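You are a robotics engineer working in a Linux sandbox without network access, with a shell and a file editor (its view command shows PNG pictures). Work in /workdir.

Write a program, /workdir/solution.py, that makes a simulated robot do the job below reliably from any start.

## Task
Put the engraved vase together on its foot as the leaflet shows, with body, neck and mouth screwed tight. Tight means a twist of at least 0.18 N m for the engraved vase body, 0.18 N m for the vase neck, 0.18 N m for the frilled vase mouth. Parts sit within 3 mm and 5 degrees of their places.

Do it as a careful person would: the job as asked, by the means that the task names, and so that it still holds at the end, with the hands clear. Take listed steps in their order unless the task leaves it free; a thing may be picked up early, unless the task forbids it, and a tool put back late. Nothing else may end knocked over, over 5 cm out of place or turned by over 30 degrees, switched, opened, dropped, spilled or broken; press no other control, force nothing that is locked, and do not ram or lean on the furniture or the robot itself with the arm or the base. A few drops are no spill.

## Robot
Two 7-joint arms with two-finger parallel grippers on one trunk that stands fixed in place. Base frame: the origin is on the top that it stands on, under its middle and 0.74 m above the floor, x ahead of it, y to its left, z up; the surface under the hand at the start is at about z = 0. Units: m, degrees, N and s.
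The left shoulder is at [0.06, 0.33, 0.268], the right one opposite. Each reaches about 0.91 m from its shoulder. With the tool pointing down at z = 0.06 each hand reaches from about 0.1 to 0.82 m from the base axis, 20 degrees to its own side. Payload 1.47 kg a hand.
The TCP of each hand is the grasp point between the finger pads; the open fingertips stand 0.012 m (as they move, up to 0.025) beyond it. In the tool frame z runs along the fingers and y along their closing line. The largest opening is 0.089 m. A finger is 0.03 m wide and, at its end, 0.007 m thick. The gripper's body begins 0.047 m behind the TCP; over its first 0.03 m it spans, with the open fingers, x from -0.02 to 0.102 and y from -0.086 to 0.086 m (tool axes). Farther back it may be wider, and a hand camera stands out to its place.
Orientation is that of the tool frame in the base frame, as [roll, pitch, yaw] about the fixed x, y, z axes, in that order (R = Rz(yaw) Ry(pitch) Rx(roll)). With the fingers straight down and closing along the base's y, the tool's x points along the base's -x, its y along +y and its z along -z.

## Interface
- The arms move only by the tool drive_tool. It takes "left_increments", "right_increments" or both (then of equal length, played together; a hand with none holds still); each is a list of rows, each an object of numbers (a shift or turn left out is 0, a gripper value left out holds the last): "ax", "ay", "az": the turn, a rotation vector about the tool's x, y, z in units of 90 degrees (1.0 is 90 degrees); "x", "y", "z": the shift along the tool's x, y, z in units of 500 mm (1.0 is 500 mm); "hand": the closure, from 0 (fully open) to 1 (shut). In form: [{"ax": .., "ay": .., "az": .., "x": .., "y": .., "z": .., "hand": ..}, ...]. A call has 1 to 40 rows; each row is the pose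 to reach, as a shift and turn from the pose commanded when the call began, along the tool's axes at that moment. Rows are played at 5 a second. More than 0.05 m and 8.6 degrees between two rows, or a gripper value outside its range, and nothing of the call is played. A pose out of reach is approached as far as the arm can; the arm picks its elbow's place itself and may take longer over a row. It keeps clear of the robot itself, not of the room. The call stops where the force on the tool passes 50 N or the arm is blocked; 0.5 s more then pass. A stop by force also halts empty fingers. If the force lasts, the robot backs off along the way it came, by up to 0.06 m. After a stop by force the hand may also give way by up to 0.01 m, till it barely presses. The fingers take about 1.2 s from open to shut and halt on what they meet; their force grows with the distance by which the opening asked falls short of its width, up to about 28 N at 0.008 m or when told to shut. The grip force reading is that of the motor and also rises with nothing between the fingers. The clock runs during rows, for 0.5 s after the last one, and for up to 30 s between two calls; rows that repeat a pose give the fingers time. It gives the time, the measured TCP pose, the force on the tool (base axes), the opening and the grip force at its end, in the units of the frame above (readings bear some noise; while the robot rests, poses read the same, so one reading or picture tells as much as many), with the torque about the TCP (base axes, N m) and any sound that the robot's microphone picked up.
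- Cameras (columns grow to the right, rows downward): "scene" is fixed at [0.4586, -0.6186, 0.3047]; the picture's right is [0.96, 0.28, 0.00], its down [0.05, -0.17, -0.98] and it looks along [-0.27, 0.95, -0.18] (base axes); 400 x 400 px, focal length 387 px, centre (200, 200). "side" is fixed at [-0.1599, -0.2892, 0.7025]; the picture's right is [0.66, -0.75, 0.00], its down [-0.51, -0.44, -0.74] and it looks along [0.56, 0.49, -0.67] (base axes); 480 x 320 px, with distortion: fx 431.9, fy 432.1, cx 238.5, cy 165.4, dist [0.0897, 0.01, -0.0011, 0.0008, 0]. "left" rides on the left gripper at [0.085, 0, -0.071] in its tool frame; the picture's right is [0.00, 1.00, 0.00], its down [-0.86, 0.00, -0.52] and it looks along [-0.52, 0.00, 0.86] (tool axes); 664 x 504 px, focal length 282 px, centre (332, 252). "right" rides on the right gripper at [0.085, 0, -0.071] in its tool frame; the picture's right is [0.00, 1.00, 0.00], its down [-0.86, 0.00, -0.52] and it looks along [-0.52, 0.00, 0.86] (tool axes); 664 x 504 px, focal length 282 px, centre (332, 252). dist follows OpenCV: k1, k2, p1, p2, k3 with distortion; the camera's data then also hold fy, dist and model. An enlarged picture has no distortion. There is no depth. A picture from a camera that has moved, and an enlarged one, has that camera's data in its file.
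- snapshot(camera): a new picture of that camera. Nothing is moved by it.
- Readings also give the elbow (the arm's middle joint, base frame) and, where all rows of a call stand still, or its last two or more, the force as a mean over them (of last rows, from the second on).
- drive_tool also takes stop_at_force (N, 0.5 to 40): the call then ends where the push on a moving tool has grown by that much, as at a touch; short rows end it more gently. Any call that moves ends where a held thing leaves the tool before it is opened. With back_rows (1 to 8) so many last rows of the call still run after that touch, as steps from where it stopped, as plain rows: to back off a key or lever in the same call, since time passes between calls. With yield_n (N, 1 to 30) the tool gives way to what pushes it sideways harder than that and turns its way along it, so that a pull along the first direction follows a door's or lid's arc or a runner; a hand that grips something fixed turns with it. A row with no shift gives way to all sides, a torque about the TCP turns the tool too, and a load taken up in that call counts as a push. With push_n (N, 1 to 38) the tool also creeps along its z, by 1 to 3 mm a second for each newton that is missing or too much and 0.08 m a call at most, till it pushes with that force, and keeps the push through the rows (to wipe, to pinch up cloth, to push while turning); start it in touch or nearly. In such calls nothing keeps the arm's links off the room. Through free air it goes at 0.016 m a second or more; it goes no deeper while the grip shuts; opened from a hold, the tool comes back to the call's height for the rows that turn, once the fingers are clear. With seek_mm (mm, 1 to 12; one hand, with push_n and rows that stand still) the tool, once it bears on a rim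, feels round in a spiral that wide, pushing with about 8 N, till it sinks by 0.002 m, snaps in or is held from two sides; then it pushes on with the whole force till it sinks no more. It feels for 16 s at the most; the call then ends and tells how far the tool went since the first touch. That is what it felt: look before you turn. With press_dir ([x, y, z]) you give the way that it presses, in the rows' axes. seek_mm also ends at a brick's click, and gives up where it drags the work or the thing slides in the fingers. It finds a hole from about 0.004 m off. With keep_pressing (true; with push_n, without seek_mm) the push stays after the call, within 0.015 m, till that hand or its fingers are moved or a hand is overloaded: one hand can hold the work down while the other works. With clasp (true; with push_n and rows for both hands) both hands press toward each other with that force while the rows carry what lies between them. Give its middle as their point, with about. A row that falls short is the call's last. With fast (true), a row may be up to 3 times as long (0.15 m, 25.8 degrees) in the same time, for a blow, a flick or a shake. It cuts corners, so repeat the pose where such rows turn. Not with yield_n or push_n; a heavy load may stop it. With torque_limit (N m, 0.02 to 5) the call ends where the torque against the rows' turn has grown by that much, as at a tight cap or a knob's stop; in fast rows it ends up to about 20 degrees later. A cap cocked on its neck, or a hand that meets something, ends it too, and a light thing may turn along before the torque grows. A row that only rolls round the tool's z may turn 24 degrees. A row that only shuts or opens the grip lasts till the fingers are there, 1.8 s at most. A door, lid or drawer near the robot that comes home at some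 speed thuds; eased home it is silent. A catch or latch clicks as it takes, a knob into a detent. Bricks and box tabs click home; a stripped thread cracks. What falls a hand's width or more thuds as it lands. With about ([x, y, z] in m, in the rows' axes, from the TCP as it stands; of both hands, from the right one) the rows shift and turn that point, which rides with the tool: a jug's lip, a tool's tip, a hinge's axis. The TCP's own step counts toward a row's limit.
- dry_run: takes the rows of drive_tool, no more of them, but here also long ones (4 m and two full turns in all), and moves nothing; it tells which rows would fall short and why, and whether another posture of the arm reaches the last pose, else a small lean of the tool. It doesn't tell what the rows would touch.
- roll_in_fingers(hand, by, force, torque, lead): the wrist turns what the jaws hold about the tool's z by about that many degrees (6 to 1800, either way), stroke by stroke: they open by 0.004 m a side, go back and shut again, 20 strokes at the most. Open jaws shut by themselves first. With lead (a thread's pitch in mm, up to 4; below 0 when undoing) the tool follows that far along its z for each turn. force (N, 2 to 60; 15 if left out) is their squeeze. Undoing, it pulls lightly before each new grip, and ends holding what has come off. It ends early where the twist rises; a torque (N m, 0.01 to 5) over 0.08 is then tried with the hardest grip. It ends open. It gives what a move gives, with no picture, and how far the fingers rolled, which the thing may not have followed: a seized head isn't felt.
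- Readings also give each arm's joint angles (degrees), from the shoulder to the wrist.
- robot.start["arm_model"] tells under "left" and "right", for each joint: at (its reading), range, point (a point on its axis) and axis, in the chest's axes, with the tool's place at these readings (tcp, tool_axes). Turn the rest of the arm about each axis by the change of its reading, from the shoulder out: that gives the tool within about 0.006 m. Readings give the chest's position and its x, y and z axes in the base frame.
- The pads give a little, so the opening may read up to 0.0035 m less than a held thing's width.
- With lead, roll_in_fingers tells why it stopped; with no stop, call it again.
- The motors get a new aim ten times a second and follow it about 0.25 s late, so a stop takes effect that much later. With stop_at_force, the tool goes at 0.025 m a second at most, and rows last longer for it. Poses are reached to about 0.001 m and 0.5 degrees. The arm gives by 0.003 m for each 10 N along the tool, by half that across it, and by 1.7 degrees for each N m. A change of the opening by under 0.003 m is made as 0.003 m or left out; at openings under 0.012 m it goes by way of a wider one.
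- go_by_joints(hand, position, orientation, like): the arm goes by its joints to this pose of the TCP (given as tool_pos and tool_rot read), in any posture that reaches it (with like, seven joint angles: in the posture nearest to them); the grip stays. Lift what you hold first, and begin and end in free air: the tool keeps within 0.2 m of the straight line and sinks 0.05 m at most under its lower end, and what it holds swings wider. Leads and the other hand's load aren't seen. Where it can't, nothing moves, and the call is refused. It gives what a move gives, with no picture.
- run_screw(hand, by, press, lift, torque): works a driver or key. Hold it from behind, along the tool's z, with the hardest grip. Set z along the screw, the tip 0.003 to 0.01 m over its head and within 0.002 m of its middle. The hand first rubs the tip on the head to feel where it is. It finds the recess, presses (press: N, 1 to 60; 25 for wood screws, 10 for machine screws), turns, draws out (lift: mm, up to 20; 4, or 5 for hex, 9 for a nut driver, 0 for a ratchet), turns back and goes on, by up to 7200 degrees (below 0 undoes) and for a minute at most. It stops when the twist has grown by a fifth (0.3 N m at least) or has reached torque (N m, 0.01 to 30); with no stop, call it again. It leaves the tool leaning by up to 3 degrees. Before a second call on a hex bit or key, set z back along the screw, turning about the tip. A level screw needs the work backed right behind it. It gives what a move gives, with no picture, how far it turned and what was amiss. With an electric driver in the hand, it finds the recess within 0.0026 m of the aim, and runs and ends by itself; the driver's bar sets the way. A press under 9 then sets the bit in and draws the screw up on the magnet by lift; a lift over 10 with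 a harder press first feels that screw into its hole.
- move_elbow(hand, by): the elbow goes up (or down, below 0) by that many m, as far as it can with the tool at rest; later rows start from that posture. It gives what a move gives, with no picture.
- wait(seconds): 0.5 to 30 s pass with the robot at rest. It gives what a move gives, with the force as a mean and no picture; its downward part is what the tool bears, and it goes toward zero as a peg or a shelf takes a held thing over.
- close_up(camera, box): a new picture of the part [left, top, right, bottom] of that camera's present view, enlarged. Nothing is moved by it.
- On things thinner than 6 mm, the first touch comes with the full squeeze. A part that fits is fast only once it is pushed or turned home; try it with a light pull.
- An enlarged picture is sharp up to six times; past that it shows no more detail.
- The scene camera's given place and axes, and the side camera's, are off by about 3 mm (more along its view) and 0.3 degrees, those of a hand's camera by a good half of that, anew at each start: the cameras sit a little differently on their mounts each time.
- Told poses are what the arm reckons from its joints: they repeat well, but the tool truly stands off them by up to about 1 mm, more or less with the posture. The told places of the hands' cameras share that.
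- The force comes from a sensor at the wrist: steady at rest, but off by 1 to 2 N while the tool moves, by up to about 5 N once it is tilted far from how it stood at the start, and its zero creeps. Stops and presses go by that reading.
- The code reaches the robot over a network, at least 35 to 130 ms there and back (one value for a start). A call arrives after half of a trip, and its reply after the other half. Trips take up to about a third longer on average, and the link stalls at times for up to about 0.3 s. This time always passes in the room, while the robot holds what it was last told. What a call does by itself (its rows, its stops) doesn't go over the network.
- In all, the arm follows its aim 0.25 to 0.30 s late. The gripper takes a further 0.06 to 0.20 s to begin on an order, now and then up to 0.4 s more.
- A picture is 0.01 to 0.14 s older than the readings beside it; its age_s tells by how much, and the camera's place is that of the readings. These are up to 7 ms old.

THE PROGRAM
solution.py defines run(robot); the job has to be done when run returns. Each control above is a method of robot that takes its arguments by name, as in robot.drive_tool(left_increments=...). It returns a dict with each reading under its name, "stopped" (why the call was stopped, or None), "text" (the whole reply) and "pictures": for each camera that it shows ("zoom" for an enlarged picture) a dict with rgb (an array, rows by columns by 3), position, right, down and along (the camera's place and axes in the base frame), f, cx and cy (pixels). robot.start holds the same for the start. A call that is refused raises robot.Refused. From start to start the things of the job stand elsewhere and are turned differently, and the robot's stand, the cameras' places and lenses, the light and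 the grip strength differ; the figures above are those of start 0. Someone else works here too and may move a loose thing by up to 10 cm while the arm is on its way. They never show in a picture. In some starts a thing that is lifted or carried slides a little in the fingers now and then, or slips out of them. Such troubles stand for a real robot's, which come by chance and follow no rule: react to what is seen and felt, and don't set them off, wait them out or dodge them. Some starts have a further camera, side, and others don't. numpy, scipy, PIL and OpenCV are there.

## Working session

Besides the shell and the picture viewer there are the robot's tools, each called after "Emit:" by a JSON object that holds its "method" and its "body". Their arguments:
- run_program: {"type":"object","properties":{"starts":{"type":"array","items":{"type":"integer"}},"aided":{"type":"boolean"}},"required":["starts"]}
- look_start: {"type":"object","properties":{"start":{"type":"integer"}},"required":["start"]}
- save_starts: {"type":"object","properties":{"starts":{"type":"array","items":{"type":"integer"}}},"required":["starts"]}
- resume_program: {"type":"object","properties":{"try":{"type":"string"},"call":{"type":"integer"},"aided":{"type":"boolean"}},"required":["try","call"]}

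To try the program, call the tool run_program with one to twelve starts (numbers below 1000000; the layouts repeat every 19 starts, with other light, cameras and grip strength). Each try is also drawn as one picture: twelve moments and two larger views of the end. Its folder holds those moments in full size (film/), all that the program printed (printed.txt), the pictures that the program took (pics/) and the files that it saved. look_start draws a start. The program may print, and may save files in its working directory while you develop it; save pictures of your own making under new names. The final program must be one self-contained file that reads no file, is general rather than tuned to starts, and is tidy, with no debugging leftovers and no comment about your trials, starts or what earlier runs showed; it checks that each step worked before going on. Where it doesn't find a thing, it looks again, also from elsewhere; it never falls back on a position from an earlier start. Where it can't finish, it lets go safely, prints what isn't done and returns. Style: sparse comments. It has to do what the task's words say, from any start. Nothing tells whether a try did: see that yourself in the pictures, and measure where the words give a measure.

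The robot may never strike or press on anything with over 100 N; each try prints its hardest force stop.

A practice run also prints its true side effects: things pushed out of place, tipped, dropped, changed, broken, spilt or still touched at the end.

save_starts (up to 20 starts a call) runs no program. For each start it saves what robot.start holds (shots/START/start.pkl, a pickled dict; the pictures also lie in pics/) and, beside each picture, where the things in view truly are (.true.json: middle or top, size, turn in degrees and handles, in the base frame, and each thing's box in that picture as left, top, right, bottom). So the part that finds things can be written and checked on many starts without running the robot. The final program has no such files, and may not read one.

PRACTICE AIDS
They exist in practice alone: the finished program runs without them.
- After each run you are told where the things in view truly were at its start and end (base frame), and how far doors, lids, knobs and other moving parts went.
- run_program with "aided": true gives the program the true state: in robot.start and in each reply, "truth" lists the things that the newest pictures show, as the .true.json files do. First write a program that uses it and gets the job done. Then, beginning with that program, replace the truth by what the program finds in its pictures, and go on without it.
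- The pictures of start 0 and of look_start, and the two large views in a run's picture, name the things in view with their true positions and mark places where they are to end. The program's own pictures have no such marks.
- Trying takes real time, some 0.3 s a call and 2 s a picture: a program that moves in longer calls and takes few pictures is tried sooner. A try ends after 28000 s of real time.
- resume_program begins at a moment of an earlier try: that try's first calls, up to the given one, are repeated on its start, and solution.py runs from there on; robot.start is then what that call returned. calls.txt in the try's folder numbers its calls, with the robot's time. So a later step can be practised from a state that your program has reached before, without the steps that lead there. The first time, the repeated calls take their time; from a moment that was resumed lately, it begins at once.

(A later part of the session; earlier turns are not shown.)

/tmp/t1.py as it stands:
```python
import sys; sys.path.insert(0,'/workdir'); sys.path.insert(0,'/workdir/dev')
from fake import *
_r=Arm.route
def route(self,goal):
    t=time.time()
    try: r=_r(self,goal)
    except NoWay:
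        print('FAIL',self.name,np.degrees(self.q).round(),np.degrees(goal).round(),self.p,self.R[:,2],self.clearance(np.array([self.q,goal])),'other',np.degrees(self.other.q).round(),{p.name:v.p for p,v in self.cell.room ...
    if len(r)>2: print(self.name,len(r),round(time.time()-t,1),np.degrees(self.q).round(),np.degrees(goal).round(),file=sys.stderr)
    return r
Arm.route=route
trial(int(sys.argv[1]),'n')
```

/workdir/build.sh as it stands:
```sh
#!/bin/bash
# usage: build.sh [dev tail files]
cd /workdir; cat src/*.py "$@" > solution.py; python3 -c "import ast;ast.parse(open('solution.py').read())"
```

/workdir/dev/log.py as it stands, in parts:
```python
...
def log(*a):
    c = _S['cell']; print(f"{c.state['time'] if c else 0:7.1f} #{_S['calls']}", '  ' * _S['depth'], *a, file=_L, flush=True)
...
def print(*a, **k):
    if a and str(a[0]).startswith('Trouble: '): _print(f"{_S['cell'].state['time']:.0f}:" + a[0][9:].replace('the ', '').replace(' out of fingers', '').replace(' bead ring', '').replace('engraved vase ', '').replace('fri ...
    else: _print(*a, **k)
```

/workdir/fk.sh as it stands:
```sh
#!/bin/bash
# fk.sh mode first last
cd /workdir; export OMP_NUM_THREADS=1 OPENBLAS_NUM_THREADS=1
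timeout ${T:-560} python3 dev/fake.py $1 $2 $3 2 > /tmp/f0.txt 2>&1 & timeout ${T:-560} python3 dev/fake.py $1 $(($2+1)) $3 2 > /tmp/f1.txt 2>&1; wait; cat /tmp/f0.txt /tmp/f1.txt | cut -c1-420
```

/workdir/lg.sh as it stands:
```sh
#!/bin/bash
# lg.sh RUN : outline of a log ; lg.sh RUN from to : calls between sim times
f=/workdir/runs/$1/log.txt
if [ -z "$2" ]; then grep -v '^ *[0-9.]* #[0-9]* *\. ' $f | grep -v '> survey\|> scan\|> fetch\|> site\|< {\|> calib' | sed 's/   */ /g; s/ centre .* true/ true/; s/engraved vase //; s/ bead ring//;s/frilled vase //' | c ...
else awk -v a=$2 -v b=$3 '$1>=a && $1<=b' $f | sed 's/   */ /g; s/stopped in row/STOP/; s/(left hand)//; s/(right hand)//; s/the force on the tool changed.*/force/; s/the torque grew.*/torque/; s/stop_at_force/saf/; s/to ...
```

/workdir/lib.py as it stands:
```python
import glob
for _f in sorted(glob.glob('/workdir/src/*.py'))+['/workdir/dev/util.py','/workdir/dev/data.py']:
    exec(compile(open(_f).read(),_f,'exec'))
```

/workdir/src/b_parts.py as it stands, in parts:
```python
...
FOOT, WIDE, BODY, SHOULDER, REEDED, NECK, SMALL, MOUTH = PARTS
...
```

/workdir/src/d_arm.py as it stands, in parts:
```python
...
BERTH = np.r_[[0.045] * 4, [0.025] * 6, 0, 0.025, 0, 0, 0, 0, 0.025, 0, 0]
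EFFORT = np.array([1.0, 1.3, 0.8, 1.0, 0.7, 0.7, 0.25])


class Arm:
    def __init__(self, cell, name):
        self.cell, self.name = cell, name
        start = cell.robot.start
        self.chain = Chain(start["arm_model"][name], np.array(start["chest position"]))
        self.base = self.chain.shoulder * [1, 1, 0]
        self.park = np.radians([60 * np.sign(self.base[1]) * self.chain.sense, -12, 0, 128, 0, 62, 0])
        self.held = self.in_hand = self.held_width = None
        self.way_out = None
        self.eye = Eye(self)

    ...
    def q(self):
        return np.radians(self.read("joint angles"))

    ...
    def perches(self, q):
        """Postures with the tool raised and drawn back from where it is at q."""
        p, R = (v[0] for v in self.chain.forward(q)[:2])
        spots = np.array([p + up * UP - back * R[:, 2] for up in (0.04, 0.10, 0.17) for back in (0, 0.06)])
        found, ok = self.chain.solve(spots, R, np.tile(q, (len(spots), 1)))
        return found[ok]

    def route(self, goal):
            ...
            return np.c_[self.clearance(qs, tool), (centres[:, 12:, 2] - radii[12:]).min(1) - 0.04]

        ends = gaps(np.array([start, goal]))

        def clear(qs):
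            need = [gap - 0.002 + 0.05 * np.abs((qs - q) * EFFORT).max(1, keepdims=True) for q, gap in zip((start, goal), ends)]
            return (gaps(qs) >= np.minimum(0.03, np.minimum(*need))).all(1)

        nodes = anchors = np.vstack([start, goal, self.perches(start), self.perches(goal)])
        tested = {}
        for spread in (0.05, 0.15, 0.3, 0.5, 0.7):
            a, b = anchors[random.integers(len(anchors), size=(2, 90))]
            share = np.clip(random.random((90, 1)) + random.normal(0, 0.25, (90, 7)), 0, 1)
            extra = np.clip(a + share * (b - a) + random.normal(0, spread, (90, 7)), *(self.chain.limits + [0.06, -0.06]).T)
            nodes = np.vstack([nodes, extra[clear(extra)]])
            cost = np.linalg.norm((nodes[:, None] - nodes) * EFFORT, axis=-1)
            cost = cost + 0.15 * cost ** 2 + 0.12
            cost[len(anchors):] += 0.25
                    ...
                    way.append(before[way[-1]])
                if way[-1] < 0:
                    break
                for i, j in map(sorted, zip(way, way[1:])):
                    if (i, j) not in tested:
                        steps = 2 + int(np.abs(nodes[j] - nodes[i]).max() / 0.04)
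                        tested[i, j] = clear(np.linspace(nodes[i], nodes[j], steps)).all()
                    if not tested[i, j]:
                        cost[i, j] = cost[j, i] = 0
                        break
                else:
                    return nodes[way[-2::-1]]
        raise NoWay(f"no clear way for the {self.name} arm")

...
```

```bash
cd /workdir && python3 - <<'EOF'
from dev.ed import *
sub(D,'''        """Postures with the tool raised and drawn back from where it is at q."""''','''        """Postures with the tool raised and drawn back from where it is at q, or with the arm drawn in."""''')
sub(D,'''        return found[ok]
''','''        tucked = [np.r_[q[0] + 0.7 * q[2], np.radians(shape), q[6]] for shape in TUCKED]
        return np.vstack([found[ok], tucked])
''')
sub(D,'''EFFORT = np.array([1.0, 1.3, 0.8, 1.0, 0.7, 0.7, 0.25])
''','''EFFORT = np.array([1.0, 1.3, 0.8, 1.0, 0.7, 0.7, 0.25])
TUCKED = [(-12, 0, 128, 0, 62), (-12, 0, 110, 0, 80), (-40, 0, 132, 0, 88)]  # joints 2 to 6
''')
sub(D,"np.radians([60 * np.sign(self.base[1]) * self.chain.sense, -12, 0, 128, 0, 62, 0])","np.radians([60 * np.sign(self.base[1]) * self.chain.sense, *TUCKED[0], 0])")
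sub(D,'''        nodes = anchors = np.vstack([start, goal, self.perches(start), self.perches(goal)])
''','''        perches = np.vstack([self.perches(start), self.perches(goal)])
        nodes = anchors = np.vstack([start, goal, perches[clear(perches)]])
''')
sub(D,'''                        cost[i, j] = cost[j, i] = 0
                        break
''','''                        cost[i, j] = cost[j, i] = 0
                        cost[j] *= 1.1 if j >= len(anchors) else 1
                        break
''')
EOF
export OMP_NUM_THREADS=1; (python3 /tmp/t1.py 5 2>&1 | cut -c1-300 & python3 /tmp/t1.py 1 2>&1 | cut -c1-300 > /tmp/o1; wait; cat /tmp/o1)
```

```text
5 0 20s moves 71 70 ['body', 'neck'] OK 1 
left 3 0.1 [ 33.  -1.  -0. 145.  -0.  36. 130.] [ 94.  13. -28. 131. -11.  74. 160.]
left 3 0.4 [ 45.  22.   0. 113.  11.  89.  11.] [-60. -12.   0. 128.   0.  62.   0.]
right 3 0.4 [-60. -12.   0. 128.   0.  62.   0.] [ 70.  -2.   1. 126.   0.  56.  10.]
FAIL left [-60. -12.   0. 128.   0.  62.   0.] [ 86.  62. -25.  79. -30. 113. 141.] [0.2685 0.6907 0.2409] [ 0.0174  0.0302 -0.9994] [0.1022 0.035 ] other [  54.   16.   -0.   90.    0.   74. -130.] {'small bead ring': array([ 0.346 , -0.161 ,  0.0005]), 'frilled vase mouth': array([0.475, 0.205, 0.
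FAIL left [-60. -12.   0. 128.   0.  62.   0.] [ 95.  51. -23. 100. -38. 102. 147.] [0.2685 0.6907 0.2409] [ 0.0174  0.0302 -0.9994] [0.1022 0.0248] other [  54.   16.   -0.   90.    0.   74. -130.] {'small bead ring': array([ 0.346 , -0.161 ,  0.0005]), 'frilled vase mouth': array([0.475, 0.205, 0.
FAIL left [-60. -12.   0. 128.   0.  62.   0.] [102.  42. -22. 117. -47.  92. 153.] [0.2685 0.6907 0.2409] [ 0.0174  0.0302 -0.9994] [0.1022 0.0281] other [  54.   16.   -0.   90.    0.   74. -130.] {'small bead ring': array([ 0.346 , -0.161 ,  0.0005]), 'frilled vase mouth': array([0.475, 0.205, 0.
left 3 3.9 [ -63.   39.   48.  129.   39.   75. -144.] [ 60.  27.   0. 103.  -0.  50. -40.]
FAIL left [-60. -12.   0. 128.   0.  62.   0.] [ 86.  62. -25.  79. -30. 113. 141.] [0.2685 0.6907 0.2409] [ 0.0174  0.0302 -0.9994] [0.1022 0.035 ] other [  54.   16.   -0.   82.    0.   82. -130.] {'vase': array([0.387, 0.12 , 0.   ])} (array([0.5717, 0.0467, 0.    ]), array([ 0.9976, -0.0698,  0.
FAIL left [-60. -12.   0. 128.   0.  62.   0.] [ 95.  51. -23. 100. -38. 102. 147.] [0.2685 0.6907 0.2409] [ 0.0174  0.0302 -0.9994] [0.1022 0.0248] other [  54.   16.   -0.   82.    0.   82. -130.] {'vase': array([0.387, 0.12 , 0.   ])} (array([0.5717, 0.0467, 0.    ]), array([ 0.9976, -0.0698,  0.
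1 0 35s moves 88 87 ['body', 'neck'] OK 1 
```

```bash
cd /workdir && cat >> dev/log.py <<'EOF'
_cov = check_on_vase
def check_on_vase(arm, part, proud):
    try: return _cov(arm, part, proud)
    finally: log('YAWS', part.name, {t['name'].split()[-1][:4] if 'vase' in t['name'] else t['name'][:4]: (round(t['yaw']), round(t['centre'][2] * 1000, 1)) for t in arm.cell.state.get('truth', []) if t['name'] in (FOOT.name, BODY.name, NECK.name, MOUTH.name)})
EOF
./build.sh dev/util.py dev/log.py
```

```text
(no output)
```

Emit:
{"method": "run_program", "body": {"starts": [110,111,112,113,102,104,106,107,109,98], "aided": true}}

```text
start 110: the program ran to its end; ended at 1113 s after 826 calls; force stops 0; side effects: none; picture: runs/026_start110/film.png
truly, at the start (base frame, m): vase foot middle [0.307, 0.198, 0.019], turned 65.0 degrees; wide bead ring middle [0.096, 0.096, 0.006], turned 180.0 degrees; vase shoulder middle [0.217, 0.269, 0.013], turned -5.0 degrees; reeded bead ring middle [0.362, 0.35, 0.005], turned 42.0 degrees; small bead ring middle [0.31, 0.013, 0.006], turned 6.0 degrees; engraved vase body middle [0.369, 0.484, 0.025], turned -37.0 degrees; vase neck middle [0.2, 0.064, 0.013], turned -59.0 degrees; frilled vase mouth middle [0.086, 0.463, 0.02], turned -95.0 degrees; leaflet middle [0.619, 0.172, 0.133], turned -89.0 degrees; polished show vase middle [0.655, 0.81, 0.201], turned -90.0 degrees
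truly, at the end (base frame, m): vase foot middle [0.298, 0.208, 0.019], turned -24.0 degrees; wide bead ring middle [0.299, 0.207, 0.022], turned 178.0 degrees; vase shoulder middle [0.298, 0.207, 0.149], turned 66.0 degrees; reeded bead ring middle [0.299, 0.208, 0.166], turned 87.0 degrees; small bead ring middle [0.299, 0.207, 0.203], turned 83.0 degrees; engraved vase body middle [0.298, 0.208, 0.105], turned 9.0 degrees; vase neck middle [0.298, 0.208, 0.195], turned 131.0 degrees; frilled vase mouth middle [0.298, 0.208, 0.229], turned -69.0 degrees; polished show vase middle [0.655, 0.81, 0.201], turned -90.0 degrees
 body twist 0.32; 527:vase shoulder slipped;  neck twist 0.29; 908:mouth slipped; mouth twist 0.33; The vase is together and tight.
t 1113.1

start 111: the program ran to its end; ended at 880 s after 614 calls; force stops 0; side effects: none; picture: runs/026_start111/film.png
truly, at the start (base frame, m): vase foot middle [0.337, 0.337, 0.019], turned 121.0 degrees; wide bead ring middle [0.505, 0.296, 0.006], turned -146.0 degrees; vase shoulder middle [0.495, 0.088, 0.013], turned -178.0 degrees; reeded bead ring middle [0.482, 0.461, 0.005], turned 137.0 degrees; small bead ring middle [0.203, 0.136, 0.006], turned -94.0 degrees; engraved vase body middle [0.395, 0.159, 0.025], turned -88.0 degrees; vase neck middle [0.272, 0.227, 0.013], turned -65.0 degrees; frilled vase mouth middle [0.169, 0.264, 0.02], turned 142.0 degrees; leaflet middle [0.66, 0.314, 0.133], turned -91.0 degrees; polished show vase middle [0.705, 0.76, 0.201], turned -90.0 degrees
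truly, at the end (base frame, m): vase foot middle [0.345, 0.338, 0.019], turned 86.0 degrees; wide bead ring middle [0.345, 0.338, 0.022], turned 3.0 degrees; vase shoulder middle [0.345, 0.338, 0.149], turned -79.0 degrees; reeded bead ring middle [0.345, 0.339, 0.166], turned 176.0 degrees; small bead ring middle [0.345, 0.338, 0.203], turned 32.0 degrees; engraved vase body middle [0.345, 0.338, 0.105], turned 86.0 degrees; vase neck middle [0.345, 0.338, 0.195], turned -10.0 degrees; frilled vase mouth middle [0.345, 0.338, 0.229], turned -32.0 degrees; dented tin middle [0.325, -1.05, 0.024], turned -90.0 degrees; polished show vase middle [0.705, 0.76, 0.201], turned -90.0 degrees
 body twist 0.36;  neck twist 0.32; mouth twist 0.36; The vase is together and tight.
t 879.6

start 112: the program ran to its end; ended at 1118 s after 836 calls; force stops 0; side effects: none; picture: runs/026_start112/film.png
truly, at the start (base frame, m): vase foot middle [0.404, 0.187, 0.019], turned 3.0 degrees; wide bead ring middle [0.38, 0.033, 0.006], turned -54.0 degrees; vase shoulder middle [0.216, -0.042, 0.013], turned -139.0 degrees; reeded bead ring middle [0.195, 0.099, 0.005], turned 114.0 degrees; small bead ring middle [0.509, -0.02, 0.006], turned -138.0 degrees; engraved vase body middle [0.226, 0.239, 0.025], turned 163.0 degrees; vase neck middle [0.278, -0.308, 0.013], turned 62.0 degrees; frilled vase mouth middle [0.297, 0.071, 0.02], turned -8.0 degrees; leaflet middle [0.662, -0.066, 0.133], turned -93.0 degrees
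truly, at the end (base frame, m): vase foot middle [0.414, 0.191, 0.019], turned -94.0 degrees; wide bead ring middle [0.415, 0.191, 0.022], turned -70.0 degrees; vase shoulder middle [0.414, 0.191, 0.149], turned 101.0 degrees; reeded bead ring middle [0.414, 0.191, 0.166], turned -151.0 degrees; small bead ring middle [0.415, 0.191, 0.203], turned -85.0 degrees; engraved vase body middle [0.414, 0.191, 0.105], turned -46.0 degrees; vase neck middle [0.414, 0.191, 0.195], turned -120.0 degrees; frilled vase mouth middle [0.414, 0.191, 0.229], turned 58.0 degrees; polished show vase middle [0.705, 0.61, 0.201], turned -90.0 degrees
 body twist 0.0; 476:body took a twist of only 0.00 N m;  body twist 0.32; 545:vase shoulder slipped;  neck twist 0.26; mouth twist 0.35; The vase is together and tight.
t 1118.0

start 113: the program ran to its end; ended at 1246 s after 926 calls; force stops 0; side effects: none; picture: runs/026_start113/film.png
truly, at the start (base frame, m): vase foot middle [0.437, 0.178, 0.019], turned 152.0 degrees; wide bead ring middle [0.195, 0.117, 0.006], turned 9.0 degrees; vase shoulder middle [0.247, -0.064, 0.013], turned -2.0 degrees; reeded bead ring middle [0.159, 0.436, 0.005], turned -162.0 degrees; small bead ring middle [0.448, 0.034, 0.006], turned 46.0 degrees; engraved vase body middle [0.275, 0.309, 0.025], turned -148.0 degrees; vase neck middle [0.391, -0.111, 0.013], turned 139.0 degrees; frilled vase mouth middle [0.46, 0.328, 0.02], turned 59.0 degrees; leaflet middle [0.622, 0.081, 0.133], turned -87.0 degrees
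truly, at the end (base frame, m): vase foot middle [0.447, 0.181, 0.019], turned 67.0 degrees; wide bead ring middle [0.447, 0.181, 0.022], turned -18.0 degrees; vase shoulder middle [0.447, 0.181, 0.149], turned 102.0 degrees; reeded bead ring middle [0.447, 0.18, 0.166], turned -105.0 degrees; small bead ring middle [0.447, 0.181, 0.203], turned 102.0 degrees; engraved vase body middle [0.447, 0.181, 0.105], turned -7.0 degrees; vase neck middle [0.447, 0.181, 0.195], turned -80.0 degrees; frilled vase mouth middle [0.447, 0.181, 0.229], turned 55.0 degrees; polished show vase middle [0.705, 0.71, 0.201], turned -90.0 degrees
 body twist 0.0; 468:body took a twist of only 0.00 N m;  body twist 0.36;  neck twist 0.3; mouth twist 0.32; The vase is together and tight.
t 1246.3

start 102: the program ran to its end; ended at 882 s after 598 calls; force stops 0; side effects: none; picture: runs/026_start102/film.png
truly, at the start (base frame, m): vase foot middle [0.302, 0.338, 0.019], turned 20.0 degrees; wide bead ring middle [0.212, 0.031, 0.006], turned -175.0 degrees; vase shoulder middle [0.373, 0.013, 0.013], turned -116.0 degrees; reeded bead ring middle [0.424, 0.413, 0.005], turned -61.0 degrees; small bead ring middle [0.367, 0.181, 0.006], turned -104.0 degrees; engraved vase body middle [0.129, 0.478, 0.025], turned -29.0 degrees; vase neck middle [0.26, -0.054, 0.013], turned 47.0 degrees; frilled vase mouth middle [0.443, 0.322, 0.02], turned -104.0 degrees; leaflet middle [0.632, 0.257, 0.133], turned -88.0 degrees; polished show vase middle [0.705, 0.76, 0.201], turned -90.0 degrees
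truly, at the end (base frame, m): vase foot middle [0.308, 0.346, 0.019], turned -53.0 degrees; wide bead ring middle [0.308, 0.346, 0.022], turned -66.0 degrees; vase shoulder middle [0.308, 0.346, 0.149], turned -3.0 degrees; reeded bead ring middle [0.308, 0.346, 0.166], turned 6.0 degrees; small bead ring middle [0.308, 0.346, 0.203], turned -13.0 degrees; engraved vase body middle [0.308, 0.346, 0.105], turned 42.0 degrees; vase neck middle [0.308, 0.346, 0.195], turned -89.0 degrees; frilled vase mouth middle [0.308, 0.346, 0.229], turned -1.0 degrees; polished show vase middle [0.705, 0.76, 0.201], turned -90.0 degrees
 body twist 0.34;  neck twist 0.34; mouth twist 0.32; The vase is together and tight.
t 882.4

start 104: the program ran to its end; ended at 833 s after 569 calls; force stops 0; side effects: none; picture: runs/026_start104/film.png
truly, at the start (base frame, m): vase foot middle [0.408, 0.265, 0.019], turned -104.0 degrees; wide bead ring middle [0.321, 0.243, 0.006], turned -149.0 degrees; vase shoulder middle [0.403, -0.003, 0.013], turned 123.0 degrees; reeded bead ring middle [0.351, 0.346, 0.005], turned 49.0 degrees; small bead ring middle [0.238, 0.002, 0.006], turned -8.0 degrees; engraved vase body middle [0.347, 0.165, 0.025], turned -158.0 degrees; vase neck middle [0.431, 0.059, 0.013], turned -100.0 degrees; frilled vase mouth middle [0.213, 0.153, 0.02], turned -7.0 degrees; leaflet middle [0.649, 0.27, 0.133], turned -96.0 degrees
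truly, at the end (base frame, m): vase foot middle [0.414, 0.264, 0.019], turned -153.0 degrees; wide bead ring middle [0.414, 0.264, 0.022], turned -134.0 degrees; vase shoulder middle [0.414, 0.264, 0.149], turned -153.0 degrees; reeded bead ring middle [0.414, 0.264, 0.166], turned 77.0 degrees; small bead ring middle [0.414, 0.265, 0.203], turned 110.0 degrees; engraved vase body middle [0.414, 0.264, 0.105], turned 5.0 degrees; vase neck middle [0.414, 0.264, 0.195], turned -61.0 degrees; frilled vase mouth middle [0.414, 0.264, 0.229], turned -13.0 degrees; dented tin middle [0.325, -1.05, 0.024], turned -90.0 degrees; polished show vase middle [0.705, 0.76, 0.201], turned -90.0 degrees
 body twist 0.34;  neck twist 0.34; mouth twist 0.33; The vase is together and tight.
t 833.2

start 106: the program ran to its end; ended at 1009 s after 710 calls; force stops 0; side effects: none; picture: runs/026_start106/film.png
truly, at the start (base frame, m): vase foot middle [0.237, 0.137, 0.019], turned 81.0 degrees; wide bead ring middle [0.421, -0.151, 0.006], turned -121.0 degrees; vase shoulder middle [0.246, -0.045, 0.013], turned -100.0 degrees; reeded bead ring middle [0.071, 0.187, 0.005], turned 2.0 degrees; small bead ring middle [0.401, -0.026, 0.006], turned 127.0 degrees; engraved vase body middle [0.281, 0.443, 0.025], turned 2.0 degrees; vase neck middle [0.388, 0.059, 0.013], turned -174.0 degrees; frilled vase mouth middle [0.416, 0.193, 0.02], turned -167.0 degrees; leaflet middle [0.576, 0.241, 0.133], turned -93.0 degrees; rouge can middle [0.645, -0.35, 0.021], turned -110.0 degrees
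truly, at the end (base frame, m): vase foot middle [0.239, 0.146, 0.019], turned -9.0 degrees; wide bead ring middle [0.24, 0.145, 0.022], turned -114.0 degrees; vase shoulder middle [0.239, 0.146, 0.149], turned 21.0 degrees; reeded bead ring middle [0.24, 0.146, 0.166], turned 162.0 degrees; small bead ring middle [0.239, 0.146, 0.203], turned -150.0 degrees; engraved vase body middle [0.239, 0.146, 0.105], turned -157.0 degrees; vase neck middle [0.239, 0.146, 0.195], turned 109.0 degrees; frilled vase mouth middle [0.239, 0.146, 0.229], turned -140.0 degrees; polished show vase middle [0.655, 0.76, 0.201], turned -90.0 degrees
 body twist 0.32;  neck twist 0.33; mouth twist 0.33; The vase is together and tight.
t 1009.0

start 107: the program ran to its end; ended at 1091 s after 731 calls; force stops 0; side effects: none; picture: runs/026_start107/film.png
truly, at the start (base frame, m): vase foot middle [0.2, 0.045, 0.019], turned 77.0 degrees; wide bead ring middle [0.298, 0.096, 0.006], turned 100.0 degrees; vase shoulder middle [0.322, -0.177, 0.013], turned 93.0 degrees; reeded bead ring middle [0.371, 0.196, 0.005], turned 60.0 degrees; small bead ring middle [0.337, 0.005, 0.006], turned 101.0 degrees; engraved vase body middle [0.394, 0.384, 0.025], turned 29.0 degrees; vase neck middle [0.246, -0.059, 0.013], turned 59.0 degrees; frilled vase mouth middle [0.436, 0.096, 0.02], turned -20.0 degrees; leaflet middle [0.619, -0.063, 0.133], turned -88.0 degrees
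truly, at the end (base frame, m): vase foot middle [0.198, 0.048, 0.019], turned 29.0 degrees; wide bead ring middle [0.197, 0.048, 0.022], turned -107.0 degrees; vase shoulder middle [0.198, 0.048, 0.149], turned -159.0 degrees; reeded bead ring middle [0.198, 0.048, 0.166], turned -168.0 degrees; small bead ring middle [0.198, 0.049, 0.203], turned -92.0 degrees; engraved vase body middle [0.198, 0.048, 0.105], turned -110.0 degrees; vase neck middle [0.198, 0.048, 0.195], turned 102.0 degrees; frilled vase mouth middle [0.198, 0.048, 0.229], turned 8.0 degrees; polished show vase middle [0.705, 0.61, 0.201], turned -90.0 degrees
96:wide slipped;  body twist 0.32;  neck twist 0.29; 724:small slipped; 808:mouth slipped; 835:mouth slipped; 894:mouth slipped; mouth twist 0.42; The vase is together and tight.
t 1090.9

start 109: the program ran to its end; ended at 1424 s after 1073 calls; force stops 0; side effects: none; picture: runs/026_start109/film.png
truly, at the start (base frame, m): vase foot middle [0.419, 0.276, 0.019], turned 94.0 degrees; wide bead ring middle [0.287, -0.128, 0.006], turned -101.0 degrees; vase shoulder middle [0.21, -0.181, 0.013], turned 179.0 degrees; reeded bead ring middle [0.417, 0.181, 0.005], turned -140.0 degrees; small bead ring middle [0.368, -0.317, 0.006], turned 14.0 degrees; engraved vase body middle [0.366, 0.389, 0.025], turned -2.0 degrees; vase neck middle [0.428, -0.192, 0.013], turned -145.0 degrees; frilled vase mouth middle [0.381, -0.06, 0.02], turned 70.0 degrees; leaflet middle [0.592, -0.038, 0.133], turned -96.0 degrees
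truly, at the end (base frame, m): vase foot middle [0.447, 0.294, 0.019], turned -78.0 degrees; wide bead ring middle [0.447, 0.294, 0.021], turned -69.0 degrees; vase shoulder middle [0.447, 0.294, 0.149], turned -58.0 degrees; reeded bead ring middle [0.447, 0.294, 0.166], turned 126.0 degrees; small bead ring middle [0.447, 0.295, 0.203], turned 143.0 degrees; engraved vase body middle [0.447, 0.294, 0.105], turned -162.0 degrees; vase neck middle [0.447, 0.294, 0.195], turned -164.0 degrees; frilled vase mouth middle [0.447, 0.294, 0.229], turned -174.0 degrees; polished show vase middle [0.655, 0.56, 0.201], turned -90.0 degrees
92:reeded is not where it was;  body twist 0.0; 574:body took a twist of only 0.00 N m;  body twist 0.32; 834:reeded slipped; 923:something is in way where vase neck is to stand;  neck twist 0.29; 1251:mouth slipped; mouth twist 0.35; The vase is together and tight.
t 1424.0

start 98: the program ran to its end; ended at 1117 s after 717 calls; force stops 0; side effects: none; picture: runs/026_start98/film.png
truly, at the start (base frame, m): vase foot middle [0.409, 0.109, 0.019], turned -137.0 degrees; wide bead ring middle [0.315, 0.236, 0.006], turned -95.0 degrees; vase shoulder middle [0.248, 0.319, 0.013], turned -127.0 degrees; reeded bead ring middle [0.404, 0.279, 0.005], turned -127.0 degrees; small bead ring middle [0.232, 0.111, 0.006], turned 19.0 degrees; engraved vase body middle [0.219, 0.461, 0.025], turned 51.0 degrees; vase neck middle [0.36, -0.015, 0.013], turned -9.0 degrees; frilled vase mouth middle [0.403, 0.422, 0.02], turned -176.0 degrees; leaflet middle [0.604, 0.274, 0.133], turned -88.0 degrees
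truly, at the end (base frame, m): vase foot middle [0.41, 0.108, 0.019], turned -171.0 degrees; wide bead ring middle [0.41, 0.109, 0.022], turned -71.0 degrees; vase shoulder middle [0.41, 0.108, 0.149], turned 101.0 degrees; reeded bead ring middle [0.41, 0.109, 0.166], turned -98.0 degrees; small bead ring middle [0.41, 0.108, 0.203], turned 67.0 degrees; engraved vase body middle [0.41, 0.108, 0.105], turned 62.0 degrees; vase neck middle [0.41, 0.108, 0.195], turned -120.0 degrees; frilled vase mouth middle [0.41, 0.108, 0.229], turned -121.0 degrees; polished show vase middle [0.655, 0.76, 0.201], turned -90.0 degrees
 body twist 0.33;  neck twist 0.32; mouth twist 0.32; The vase is together and tight.
t 1117.0
```

```bash
cd /workdir && for r in 110 111 112 113 102 104 106 107 109 98; do echo == $r; grep YAWS runs/026_start$r/log.txt | sed 's/.*YAWS //; s/engraved vase //; s/ bead ring//; s/frilled vase //; s/vase //' | python3 -c "
import sys,ast
o=[]
for l in sys.stdin:
    n,d=l.split(' ',1); d=ast.literal_eval(d)
    f=lambda a,b: '%d'%((d[a][0]-d[b][0])%360) if a in d and b in d else '-'
    o.append(n[:2]+':'+f('body','foot')+('/'+f('neck','body') if n in('neck','small','mouth') else '')+('/'+f('mout','neck') if n=='mouth' else ''))
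print(' '.join(o))"; done; grep -h "slipped out" runs/026*/log.txt | grep CALL | cut -c1-120
```

```text
== 110
wi:258 bo:174 bo:174 bo:33 sh:33 re:33 ne:34/239 ne:34/239 ne:34/239 ne:34/130 sm:34/130 mo:34/131/273 mo:34/131/273 mo:34/131/273 mo:33/122/160
== 111
wi:151 bo:112 bo:112 bo:0 sh:0 re:0 ne:0/22 ne:0/22 ne:0/22 ne:0/275 sm:0/275 mo:0/275/92 mo:0/275/92 mo:0/276/91 mo:0/264/338
== 112
wi:160 bo:182 bo:182 bo:47 bo:48 sh:48 re:48 ne:48/47 ne:48/47 ne:48/47 ne:48/296 sm:48/296 mo:48/296/289 mo:48/296/289 mo:48/296/289 mo:48/286/178
== 113
wi:60 bo:53 bo:53 bo:286 bo:286 sh:286 re:286 ne:286/45 ne:286/45 ne:286/45 ne:286/296 sm:286/296 mo:285/297/278 mo:285/297/278 mo:285/297/278 mo:286/287/135
== 102
wi:311 bo:213 bo:213 bo:94 sh:95 re:94 ne:94/346 ne:94/346 ne:94/345 ne:94/235 sm:94/235 mo:94/235/198 mo:94/235/198 mo:94/235/198 mo:95/229/88
== 104
wi:235 bo:283 bo:283 bo:158 sh:158 re:158 ne:159/52 ne:159/52 ne:159/52 ne:158/303 sm:158/303 mo:158/303/240 mo:158/303/240 mo:158/303/240 mo:158/294/48
== 106
wi:281 bo:335 bo:335 bo:212 sh:212 re:212 ne:212/23 ne:212/23 ne:212/23 ne:212/275 sm:212/275 mo:213/274/282 mo:213/274/282 mo:213/274/282 mo:212/266/111
== 107
wi:312 bo:355 bo:355 bo:220 sh:220 re:220 ne:220/341 ne:220/341 ne:220/341 ne:220/225 sm:220/225 mo:220/225/23 mo:220/225/23 mo:220/225/23 mo:221/212/266
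== 109
wi:264 bo:45 bo:45 bo:275 bo:275 sh:275 re:276 re:276 ne:276/126 ne:276/126 ne:276/126 ne:275/5 sm:275/5 mo:275/5/104 mo:275/5/104 mo:275/5/104 mo:276/358/350
== 98
wi:188 bo:349 bo:349 bo:233 sh:233 re:233 ne:232/300 ne:232/300 ne:232/300 ne:232/187 sm:232/187 mo:232/187/112 mo:232/187/112 mo:232/187/112 mo:233/178/359
   96.5 #64        CALL drive_tool raised the wide bead ring slipped out of the fingers
  724.3 #490    CALL go_by_joints raised the small bead ring slipped out of the fingers
  807.9 #542        CALL drive_tool raised the frilled vase mouth slipped out of the fingers
  835.0 #559        CALL drive_tool raised the frilled vase mouth slipped out of the fingers
  894.5 #598    CALL go_by_joints raised the frilled vase mouth slipped out of the fingers
  834.3 #666    CALL go_by_joints raised the reeded bead ring slipped out of the fingers
 1250.8 #958        CALL drive_tool raised the frilled vase mouth slipped out of the fingers
  527.1 #420        CALL drive_tool raised the vase shoulder slipped out of the fingers
  907.6 #692          CALL drive_tool raised the frilled vase mouth slipped out of the fingers
  545.2 #441    CALL go_by_joints raised the vase shoulder slipped out of the fingers
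```

```bash
cd /workdir && W=200 ./lg.sh 026_start112 375 425 | grep -v "wait" | cut -c1-200 | head -70
```

```text
 375.4 #273 . l n1 d=[ 0. 0.9 -3. ] az=0.0 -> [411.6 188.1 136.1] [179.5,0.1,62.6] j7=-81 F=[6.3,-0.9,19.2] T=[-0.28,-0.53,0.02] w=56.9 g=22.3 
 376.2 #274 . l n1 d=[ 0.4 1.3 -3. ] az=0.0 -> [411.7 188.2 136.1] [179.5,0.2,62.5] j7=-81 F=[3.5,-1.2,16.8] T=[-0.33,-0.61,0.05] w=56.9 g=22.0 
 377.0 #275 . l n1 d=[-0.1 0.8 -3. ] az=-0.0 -> [411.5 188.2 136.1] [179.5,0.1,62.6] j7=-81 F=[6.0,-0.7,11.3] T=[-0.24,-0.49,-0.01] w=56.9 g=21.5 
 377.8 #276 . l n1 d=[ 0.3 1.4 -3. ] az=0.0 -> [410.5 188.1 136. ] [-180.0,0.2,62.6] j7=-81 F=[4.3,-0.4,7.4] T=[-0.21,-0.38,0.0] w=56.9 g=22.2 
 378.6 #277 . l n1 d=[ 0.8 1.9 -2. ] az=0.0 -> [410.4 188. 136. ] [-179.9,0.1,62.6] j7=-81 F=[0.9,-0.4,6.0] T=[-0.23,-0.16,-0.01] w=56.9 g=22.0 
 379.4 #278 . l n1 d=[ 0.6 1.3 -1.6] az=0.0 -> [410.6 188.2 136. ] [-179.8,0.2,62.5] j7=-81 F=[-1.3,-0.5,4.4] T=[-0.22,0.06,-0.03] w=56.9 g=21.7 
 381.1 #279 . l n1 d=[0. 0. 0.] az=0.0 w=75 -> [410.6 188.2 136. ] [-179.9,0.1,62.5] j7=-81 F=[0.3,0.2,0.8] T=[-0.04,0.05,-0.01] w=75.1 g=0.1 
 381.9 #280 . l n1 d=[-0. -0. -4.] az=0.0 -> [410. 189. 137.8] [-179.9,0.2,62.5] j7=-81 F=[0.4,0.0,0.7] T=[0.0,0.05,-0.02] w=75.1 g=0.2 
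 383.7 #281 . l n6 d=[0. 0. 0.] az=100.9 -> [409.8 189. 137.9] [180.0,0.4,-38.8] j7=18 F=[0.3,-0.5,0.6] T=[0.06,0.04,-0.01] w=75.1 g=0.0 
 384.5 #282 . l n1 d=[ 2.1 -0.4 -0. ] az=0.0 w=75 -> [411.9 188.5 138.2] [179.7,0.0,-38.6] j7=18 F=[0.3,-0.4,0.4] T=[0.05,0.04,-0.02] w=75.1 g=0.1 
 385.3 #283 . l n1 d=[0.2 0.5 1. ] az=0.0 {'saf': 5} -> [410.8 187.8 137. ] [179.7,0.0,-38.6] j7=18 F=[0.4,-0.3,0.5] T=[0.03,0.07,-0.01] w=75.1 g=0.2 
 386.7 #284 . l n1 d=[0. 0. 0.] az=0.0 w=45 -> [410.7 187.7 137.2] [179.8,0.0,-38.7] j7=18 F=[-0.2,-1.2,0.7] T=[0.06,0.05,-0.01] w=56.9 g=22.1 
 387.5 #285 . l n1 d=[0. 0.2 2. ] az=0.0 -> [411.2 187.4 137.2] [179.8,-0.1,-38.6] j7=18 F=[-1.7,-0.4,4.9] T=[0.04,0.08,-0.02] w=56.9 g=21.6 
 388.3 #286 . l n1 d=[-0.9 0.3 2. ] az=0.0 -> [411.1 187.3 137.1] [179.9,-0.3,-38.6] j7=18 F=[-1.8,-0.5,7.9] T=[0.05,0.02,-0.02] w=56.9 g=21.5 
 389.1 #287 . l n1 d=[-0.9 0.2 2. ] az=0.0 -> [410.9 187.4 136.2] [179.8,0.0,-38.7] j7=18 F=[-2.2,-1.7,10.4] T=[0.02,0.05,-0.02] w=56.9 g=21.6 
 389.9 #288 . l n1 d=[-0.6 0.4 2. ] az=0.0 -> [410.8 187.3 136.1] [179.9,-0.1,-38.7] j7=18 F=[-1.6,-0.7,12.7] T=[0.09,0.08,-0.03] w=56.9 g=21.4 
 390.8 #289 . l n1 d=[-0.6 0.1 2. ] az=-0.0 -> [410.9 187.2 136.1] [179.9,-0.1,-38.7] j7=18 F=[-3.2,0.2,17.2] T=[0.1,0.16,-0.03] w=56.9 g=21.3 
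 391.6 #290 . l n1 d=[-1.1 0.1 2. ] az=-0.0 -> [410.9 187.2 136. ] [179.9,-0.1,-38.6] j7=18 F=[-2.2,-0.4,20.0] T=[0.15,0.23,-0.02] w=56.9 g=21.4 
 392.4 #291 . l n1 d=[-0.9 0.1 2. ] az=-0.0 -> [411.1 187.3 136. ] [179.8,-0.1,-38.7] j7=18 F=[-3.6,-1.1,23.6] T=[0.18,0.04,0.01] w=56.9 g=21.1 
 393.2 #292 . l n1 d=[-1.1 0.6 2. ] az=0.0 -> [411.1 187.3 136. ] [179.8,-0.2,-38.7] j7=18 F=[-2.8,-2.1,26.5] T=[0.25,0.12,0.01] w=56.9 g=21.6 
 394.0 #293 . l n1 d=[-0.8 0.6 2. ] az=-0.0 -> [411.1 187.3 136. ] [179.8,-0.2,-38.7] j7=18 F=[-2.6,-0.3,29.7] T=[0.24,0.19,-0.02] w=56.9 g=21.6 
 394.8 #294 . l n1 d=[-1. 0.3 1.7] az=-0.0 -> [411. 187.2 136. ] [179.9,-0.2,-38.7] j7=18 F=[-0.8,-0.6,30.6] T=[0.07,0.15,-0.01] w=56.9 g=21.6 
 395.6 #295 . l n1 d=[-0.7 -0. 1.5] az=0.0 -> [411. 187.3 136. ] [179.9,-0.2,-38.7] j7=18 F=[-1.8,-1.8,34.1] T=[0.11,0.19,0.0] w=56.9 g=21.8 
 400.1 #299 > draw_tight left 4.166666666666667e-06 -0.01
 401.1 #300 . l n2 d=[0. 0. 0.] az=6.0 -> [411.2 187.9 136. ] [179.8,-0.2,-43.8] j7=24 F=[-2.5,-0.1,34.3] T=[0.09,-0.02,0.33] w=56.9 g=22.0 
 406.4 #305 . l n1 d=[-0.4 0.3 -3. ] az=0.0 -> [411.1 188. 136.1] [179.8,-0.3,-44.4] j7=24 F=[2.5,-1.6,26.8] T=[0.06,-0.12,0.03] w=56.9 g=22.1 
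 407.2 #306 . l n1 d=[ 0.7 -0.2 -3. ] az=0.0 -> [410.9 187.9 136.1] [179.8,-0.3,-44.4] j7=24 F=[5.0,-1.2,20.7] T=[0.06,-0.2,-0.01] w=56.9 g=22.6 
 408.0 #307 . l n1 d=[ 1.1 -0.8 -3. ] az=0.0 -> [411. 188. 136.1] [179.8,-0.2,-44.5] j7=24 F=[3.2,-1.5,16.4] T=[-0.04,-0.31,-0.01] w=56.9 g=22.0 
 409.1 #308 . l n1 d=[ 0.9 -0.3 -3. ] az=-0.0 -> [410.7 188.1 136.1] [179.8,0.0,-44.5] j7=24 F=[3.7,-1.7,11.5] T=[-0.1,-0.22,-0.01] w=56.9 g=21.8 
 409.9 #309 . l n1 d=[ 1.2 -0.5 -3. ] az=0.0 -> [410.3 188.5 135.9] [179.8,0.3,-44.4] j7=24 F=[4.6,-0.6,6.5] T=[0.0,-0.22,-0.02] w=56.9 g=22.0 
 410.7 #310 . l n1 d=[ 1.8 -0.8 -1.8] az=-0.0 -> [410.4 188.6 135.9] [179.7,0.4,-44.4] j7=24 F=[0.8,0.7,7.1] T=[0.19,0.0,-0.04] w=56.9 g=22.0 
 411.5 #311 . l n1 d=[ 1. -0.3 -2. ] az=-0.0 -> [410.5 188.7 135.9] [179.7,0.4,-44.4] j7=24 F=[0.2,0.7,4.1] T=[0.37,0.03,-0.02] w=56.9 g=21.8 
 413.1 #312 . l n1 d=[0. 0. 0.] az=0.0 w=75 -> [410.5 187.8 136. ] [179.1,-0.1,-44.3] j7=25 F=[-0.2,-0.4,4.0] T=[0.04,0.0,-0.02] w=75.1 g=0.0 
 413.9 #313 . l n1 d=[ 0. 0.1 -4. ] az=0.0 -> [409.5 188.2 138.1] [179.0,0.1,-44.4] j7=25 F=[0.3,-0.1,0.2] T=[0.0,0.04,-0.01] w=75.1 g=0.0 
 415.5 #314 . l n5 d=[0. 0. 0.] az=-94.9 -> [409.4 188.1 138.6] [-179.7,0.8,50.6] j7=-69 F=[0.2,-0.6,0.8] T=[0.07,0.0,-0.01] w=75.1 g=0.1 
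 416.3 #315 . l n1 d=[ 1.1 1.6 -0. ] az=-0.0 w=75 -> [411.5 188.1 138.6] [179.9,0.1,50.1] j7=-69 F=[0.0,-0.3,0.7] T=[0.02,0.0,-0.01] w=75.1 g=0.1 
 417.1 #316 . l n1 d=[-0.3 -0. 1.5] az=0.0 {'saf': 5} -> [411.3 188. 137.7] [179.9,0.1,50.1] j7=-69 F=[0.2,-0.6,0.5] T=[0.08,0.03,-0.01] w=75.1 g=0.0 
 418.3 #317 . l n1 d=[0. 0. 0.] az=0.0 w=45 -> [410.9 188.1 136.4] [179.8,0.1,50.1] j7=-69 F=[-0.4,0.5,1.1] T=[0.02,0.05,-0.01] w=56.9 g=21.5 
 419.1 #318 . l n1 d=[ 0.1 -0.2 2. ] az=0.0 -> [411. 188.1 136.4] [179.8,0.2,50.1] j7=-69 F=[-1.2,0.7,3.0] T=[0.03,0.07,-0.01] w=56.9 g=22.4 
 419.9 #319 . l n1 d=[-0. -0.5 2. ] az=-0.0 -> [411.3 188.1 136.4] [179.9,0.1,50.1] j7=-69 F=[-2.5,1.4,7.5] T=[0.07,0.12,-0.01] w=56.9 g=21.5 
 420.8 #320 . l n1 d=[-0.3 -1. 2. ] az=0.0 -> [411.3 188.1 136.2] [179.6,0.0,50.1] j7=-69 F=[-2.6,1.0,9.9] T=[0.06,0.06,-0.01] w=56.9 g=21.5 
 421.6 #321 . l n1 d=[-0.4 -1. 2. ] az=0.0 -> [411.1 188.3 136. ] [179.3,-0.1,50.1] j7=-69 F=[-2.7,1.4,13.4] T=[0.01,0.04,0.0] w=56.9 g=22.3 
 422.4 #322 . l n1 d=[-0.4 -0.8 2. ] az=0.0 -> [411.2 187.6 136.1] [179.5,-0.2,50.5] j7=-70 F=[-2.2,1.8,17.0] T=[-0.13,0.05,-0.08] w=56.9 g=22.4 
 423.2 #323 . l n1 d=[ 0.3 -1.2 2. ] az=-0.0 -> [411.4 188. 136. ] [179.5,-0.1,50.5] j7=-69 F=[-2.6,0.4,19.6] T=[-0.12,-0.16,0.0] w=56.9 g=21.6 
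 424.1 #324 . l n1 d=[-0.4 -1. 2. ] az=-0.0 -> [412.1 188.3 136.3] [179.7,0.0,50.4] j7=-69 F=[-1.4,-0.1,22.0] T=[-0.13,-0.31,0.0] w=56.9 g=22.2 
 424.9 #325 . l n1 d=[-1. -1.1 2. ] az=0.0 -> [411.6 188. 136.2] [179.5,-0.1,50.4] j7=-69 F=[-2.4,1.5,25.7] T=[-0.07,-0.36,-0.02] w=56.9 g=22.0 
```

```bash
cd /workdir && cat tw.py && python3 tw.py 026_start110 026_start111 026_start112 026_start113 026_start102 026_start104 026_start109 2>&1 | cut -c1-230
```

```text
import sys,re
for run in sys.argv[1:]:
    on=False
    for l in open(f'/workdir/runs/{run}/log.txt'):
        if '> screw_home' in l: print('\n'+run,l.split('> screw_home')[1][:26],end=' ')
        if '> draw_tight' in l: on=True; print('|',end=' '); z=0; continue
        if on:
            m=re.search(r'az=([\d.-]+) .*F=\[([^\]]*)\] T=\[([^\]]*)\]',l)
            if m and float(m.group(1))>0.5:
                F=eval(m.group(2)); T=eval(m.group(3))
                if T[2]<0.07: z+=float(m.group(1))
                else:
                    if z: print(f'({z:.0f}deg)',end=' '); z=0
                    print(f"{T[2]*100:.0f}/{F[2]:.0f}",end=' ')
            else:
                on=False
                if z: print(f'({z:.0f}deg)',end=' ')
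        if '< screw_home' in l: print('=>',l.split()[-1][:5],end='')
print()

026_start110  right engraved vase body  | (12deg) 12/33 18/33 28/32 31/32 | 38/32 | 29/31 40/31 | 29/35 30/35 39/35 | 18/32 19/32 31/31 => 0.32
026_start110  left vase neck ([300.  20 | (42deg) 8/13 10/12 15/12 25/12 22/12 23/12 19/12 13/12 10/14 18/13 24/13 28/14 21/14 15/12 15/14 12/13 9/13 17/14 21/13 21/14 | 22/13 14/13 15/13 10/14 25/14 30/14 26/14 22/15 18/14 13/14 
026_start110  left frilled vase mouth ( | (48deg) 8/-0 20/-0 23/0 26/-0 29/0 30/0 34/0 => 0.33
026_start111  left engraved vase body ( | 34/34 | 37/32 => 0.36
026_start111  left vase neck ([343.4 33 | (36deg) 9/14 16/14 19/14 24/14 18/14 17/14 13/14 23/14 25/13 23/16 33/15 => 0.32
026_start111  left frilled vase mouth ( | (48deg) 9/1 19/1 18/1 25/1 31/1 31/1 37/1 => 0.36
026_start112  left engraved vase body ( | (12deg) 9/34 22/34 28/34 33/35 | 43/34 | 26/33 29/32 18/31 19/30 36/30 | 33/34 | 42/35 => 0.0
026_start112  left engraved vase body ( | 31/35 => 0.32
026_start112  left vase neck ([413.8 19 | (42deg) 8/14 11/14 11/13 9/13 17/13 20/13 24/14 25/14 18/13 17/13 14/13 10/12 9/12 22/12 15/12 13/13 11/13 (3deg) 22/13 26/12 17/13 18/13 15/13 | 9/14 24/12 17/13 16/12 13/12 (3deg) 16/11 
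026_start112  left frilled vase mouth ( | (48deg) 12/1 17/1 15/1 21/1 20/1 23/1 33/1 => 0.350
026_start113  left engraved vase body ( | 22/34 35/34 | 35/32 | 41/33 | 31/32 | 39/31 | 33/33 => 0.0
026_start113  left engraved vase body ( | 41/32 | 41/34 | 29/32 22/32 35/32 => 0.36
026_start113  left vase neck ([446.1 18 | (42deg) 13/12 15/12 17/12 22/12 17/12 25/12 20/12 19/12 13/12 (3deg) 23/12 24/12 22/12 17/12 18/12 | 13/13 18/12 15/12 (3deg) 21/13 29/12 23/12 18/12 17/12 14/13 7/12 18/12 27/12 21/12 18/
026_start113  left frilled vase mouth ( | (78deg) 7/1 16/0 18/0 21/0 26/0 23/0 31/0 => 0.32
026_start102  left engraved vase body ( | (24deg) 22/34 31/34 45/34 | 30/32 22/30 34/30 => 0.34
026_start102  left vase neck ([307.9 34 | (42deg) 13/13 17/13 20/13 21/13 25/13 27/14 32/13 36/13 => 0.339
026_start102  left frilled vase mouth ( | (48deg) 17/0 17/0 20/0 30/0 33/0 => 0.32
026_start104  left engraved vase body ( | (6deg) 10/33 34/33 => 0.34
026_start104  left vase neck ([414.4 26 | (42deg) 13/11 14/11 19/11 23/11 26/11 31/11 32/11 35/11 => 0.339
026_start104  left frilled vase mouth ( | (126deg) 9/-3 19/-3 21/-4 28/-1 25/-0 31/-0 33/0 => 0.33
026_start109  left engraved vase body ( | 7/35 16/34 28/35 36/34 | 30/33 33/32 | 25/35 26/34 26/34 26/34 29/33 29/32 27/31 28/30 28/30 28/30 28/29 34/31 | 38/32 | 23/35 39/34 => 0.0
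026_start109  left engraved vase body ( | 34/34 | 23/31 33/33 | 23/33 22/33 17/31 32/30 | 22/29 38/32 | 27/31 30/31 31/30 => 0.32
026_start109  left vase neck ([447.1 29 | (54deg) 8/14 16/13 18/13 22/13 26/13 28/13 28/13 23/13 21/12 18/13 13/12 (3deg) 17/14 23/14 24/14 20/14 16/14 | 16/13 11/13 8/15 19/14 23/15 20/15 18/14 15/14 (3deg) 22/12 28/12 25/14 21/1
026_start109  left frilled vase mouth ( | (48deg) 7/0 16/0 19/0 23/0 26/0 34/0 => 0.350
```

```bash
cd /workdir && python3 tw.py 021_start{1,3,5,6,7,8,9,10,11,12,13,14} 022* 023* 024* 025* 2>&1 | grep "body" | sed 's/engraved vase body//; s#/[0-9]*##g' | cut -c1-330; cat dev/e8.py; grep -n "screw_home\|< screw\|> tighten\|> put_on vase sh" runs/026_start104/log.txt | cut -c1-100; tail -3 runs/026_start104/calls.txt | cut -c1-200
```

```text
021_start1  left  ( | 17 32 => 0.245
021_start3  left  ( | (30deg) 9 28 41 => 0.334
021_start5  right   | (6deg) 9 25 24 37 => 0.3
021_start6  left  ( | (6deg) 13 19 29 28 34 => 0.305
021_start7  left  ( | (12deg) 12 19 (3deg) 11 (3deg) 25 (3deg) 11 (3deg) 21 (3deg) 20 (15deg) 21 (3deg) 17 12 15 18 8 (18deg) 22 (15deg) 8 (12deg) 24 (3deg) 29 (33deg) 8 8 9 (18deg) 11 9 (6deg) 13 13 10 (12deg) | (12deg) 13 (3deg) 16 13 (9deg) 14 (9deg) 15 12 (15deg) 16 (21deg) 16 (3deg) 18 16 15 18 11 16 18 (3deg) 12 12 (21deg)
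021_start7  left  ( | (24deg) 17 (15deg) 7 (12deg) 17 16 14 21 19 (3deg) 10 19 14 (3deg) 17 (3deg) 19 13 18 11 19 (9deg) 11 (6deg) 12 11 9 (24deg) 15 7 8 (6deg) 12 18 (3deg) 12 17 9 12 (6deg) 21 18 => 0.19
021_start7  left  ( | 23 19 (3deg) 19 28 16 8 (18deg) 21 8 (24deg) 7 (18deg) 15 (3deg) 15 16 (15deg) 18 18 (3deg) 16 7 (6deg) 18 (9deg) 17 => 0.245
021_start8  right   | (36deg) 10 27 25 32 28 40 => 0.35
021_start9  left  ( | (24deg) 16 22 37 => 0.295
021_start10  left  ( | 20 29 36 => 0.324
021_start13  right   | 25 27 30 33 => 0.325
def run(robot):
    for h in HANDS: robot.start.setdefault("pictures", {})[h] = robot.snapshot(camera=h)["pictures"][h]
    cell = Cell(robot); arm = cell.arms['left']; un = np.array([-0.1, -0.2, 0.3])
    cell.room.poses[FOOT] = Pose([0.308, 0.338, 0]); cell.room.built_up_to(BODY); cell.room.leaflet = (np.array([0.535, 0.257, 0]), heading(2), 0.22)
    def sample(tag):
        T = []; F = []
        for i in range(6):
            cell.call('wait', seconds=0.5 + 0.037 * i); T.append(arm.read('wrist_torque')); F.append(arm.read('force'))
        print(tag, (arm.p * 1000).round(1), 'F', np.mean(F, 0).round(1), 'T', np.mean(T, 0).round(2), 'sd', np.std(T, 0).round(2))
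    def trial(tag, squeeze=0.012):
        arm.jaws(0.0574 - squeeze)
        for f in (25, 35):
            bear_down(arm, f, un); sample((tag, f))
        arm.way_out = (0.075, 0); ease_off(arm, un); arm.line(arm.p - 0.004 * UP)
    p0 = arm.p; R0 = arm.R
    trial('same')
    for dx in (0.004, -0.004):
        arm.line(p0 + dx * R0[:, 0], R0); trial(dx)
    arm.line(p0, R0); trial('light', 0.003)
    arm.line(p0, R0); arm.roll(90); trial('roll90')
    arm.line(p0 + 0.06 * UP); print(arm.read('joint angles'))
    cell.call('move_elbow', hand='left', by=-0.08); print(arm.read('joint angles'))
    arm.line(p0); trial('elbow')
    arm.line(p0 + 0.08 * UP)
    arm = cell.arms['right']; hover(arm, over_vase(arm, np.array([0.308, 0.338, 0]), BODY)); un = np.array(arm.read('force'))
    pose = check_on_vase(arm, BODY, 0.01); print(pose.p)
    arm.line(np.r_[pose.p[:2], arm.p[2]]); push(arm, np.r_[pose.p[:2], 0.1385], 4, 0.004); trial('right')
131:  199.4 #132  > tighten  engraved vase body
138:  206.8 #138    > screw_home left engraved vase body ([409.2 263.4  30.3] [-0.002  0.002  1.   ]
197:  290.0 #203    < screw_home 0.34
339:  486.9 #333  > tighten  vase neck
359:  519.2 #352    > screw_home left vase neck ([414.4 262.5 174.3] [-0.003  0.     1.   ])
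408:  593.9 #407    < screw_home 0.33999999999999997
483:  698.2 #475  > tighten  frilled vase mouth
502:  729.0 #493    > screw_home left frilled vase mouth ([415.  263.7 211.2] [ 0.004 -0.008  1.   ]
559:  813.6 #556    < screw_home 0.33
567 828.8 s go_by_joints
568 831.0 s go_by_joints
569 833.2 s go_by_joints
```

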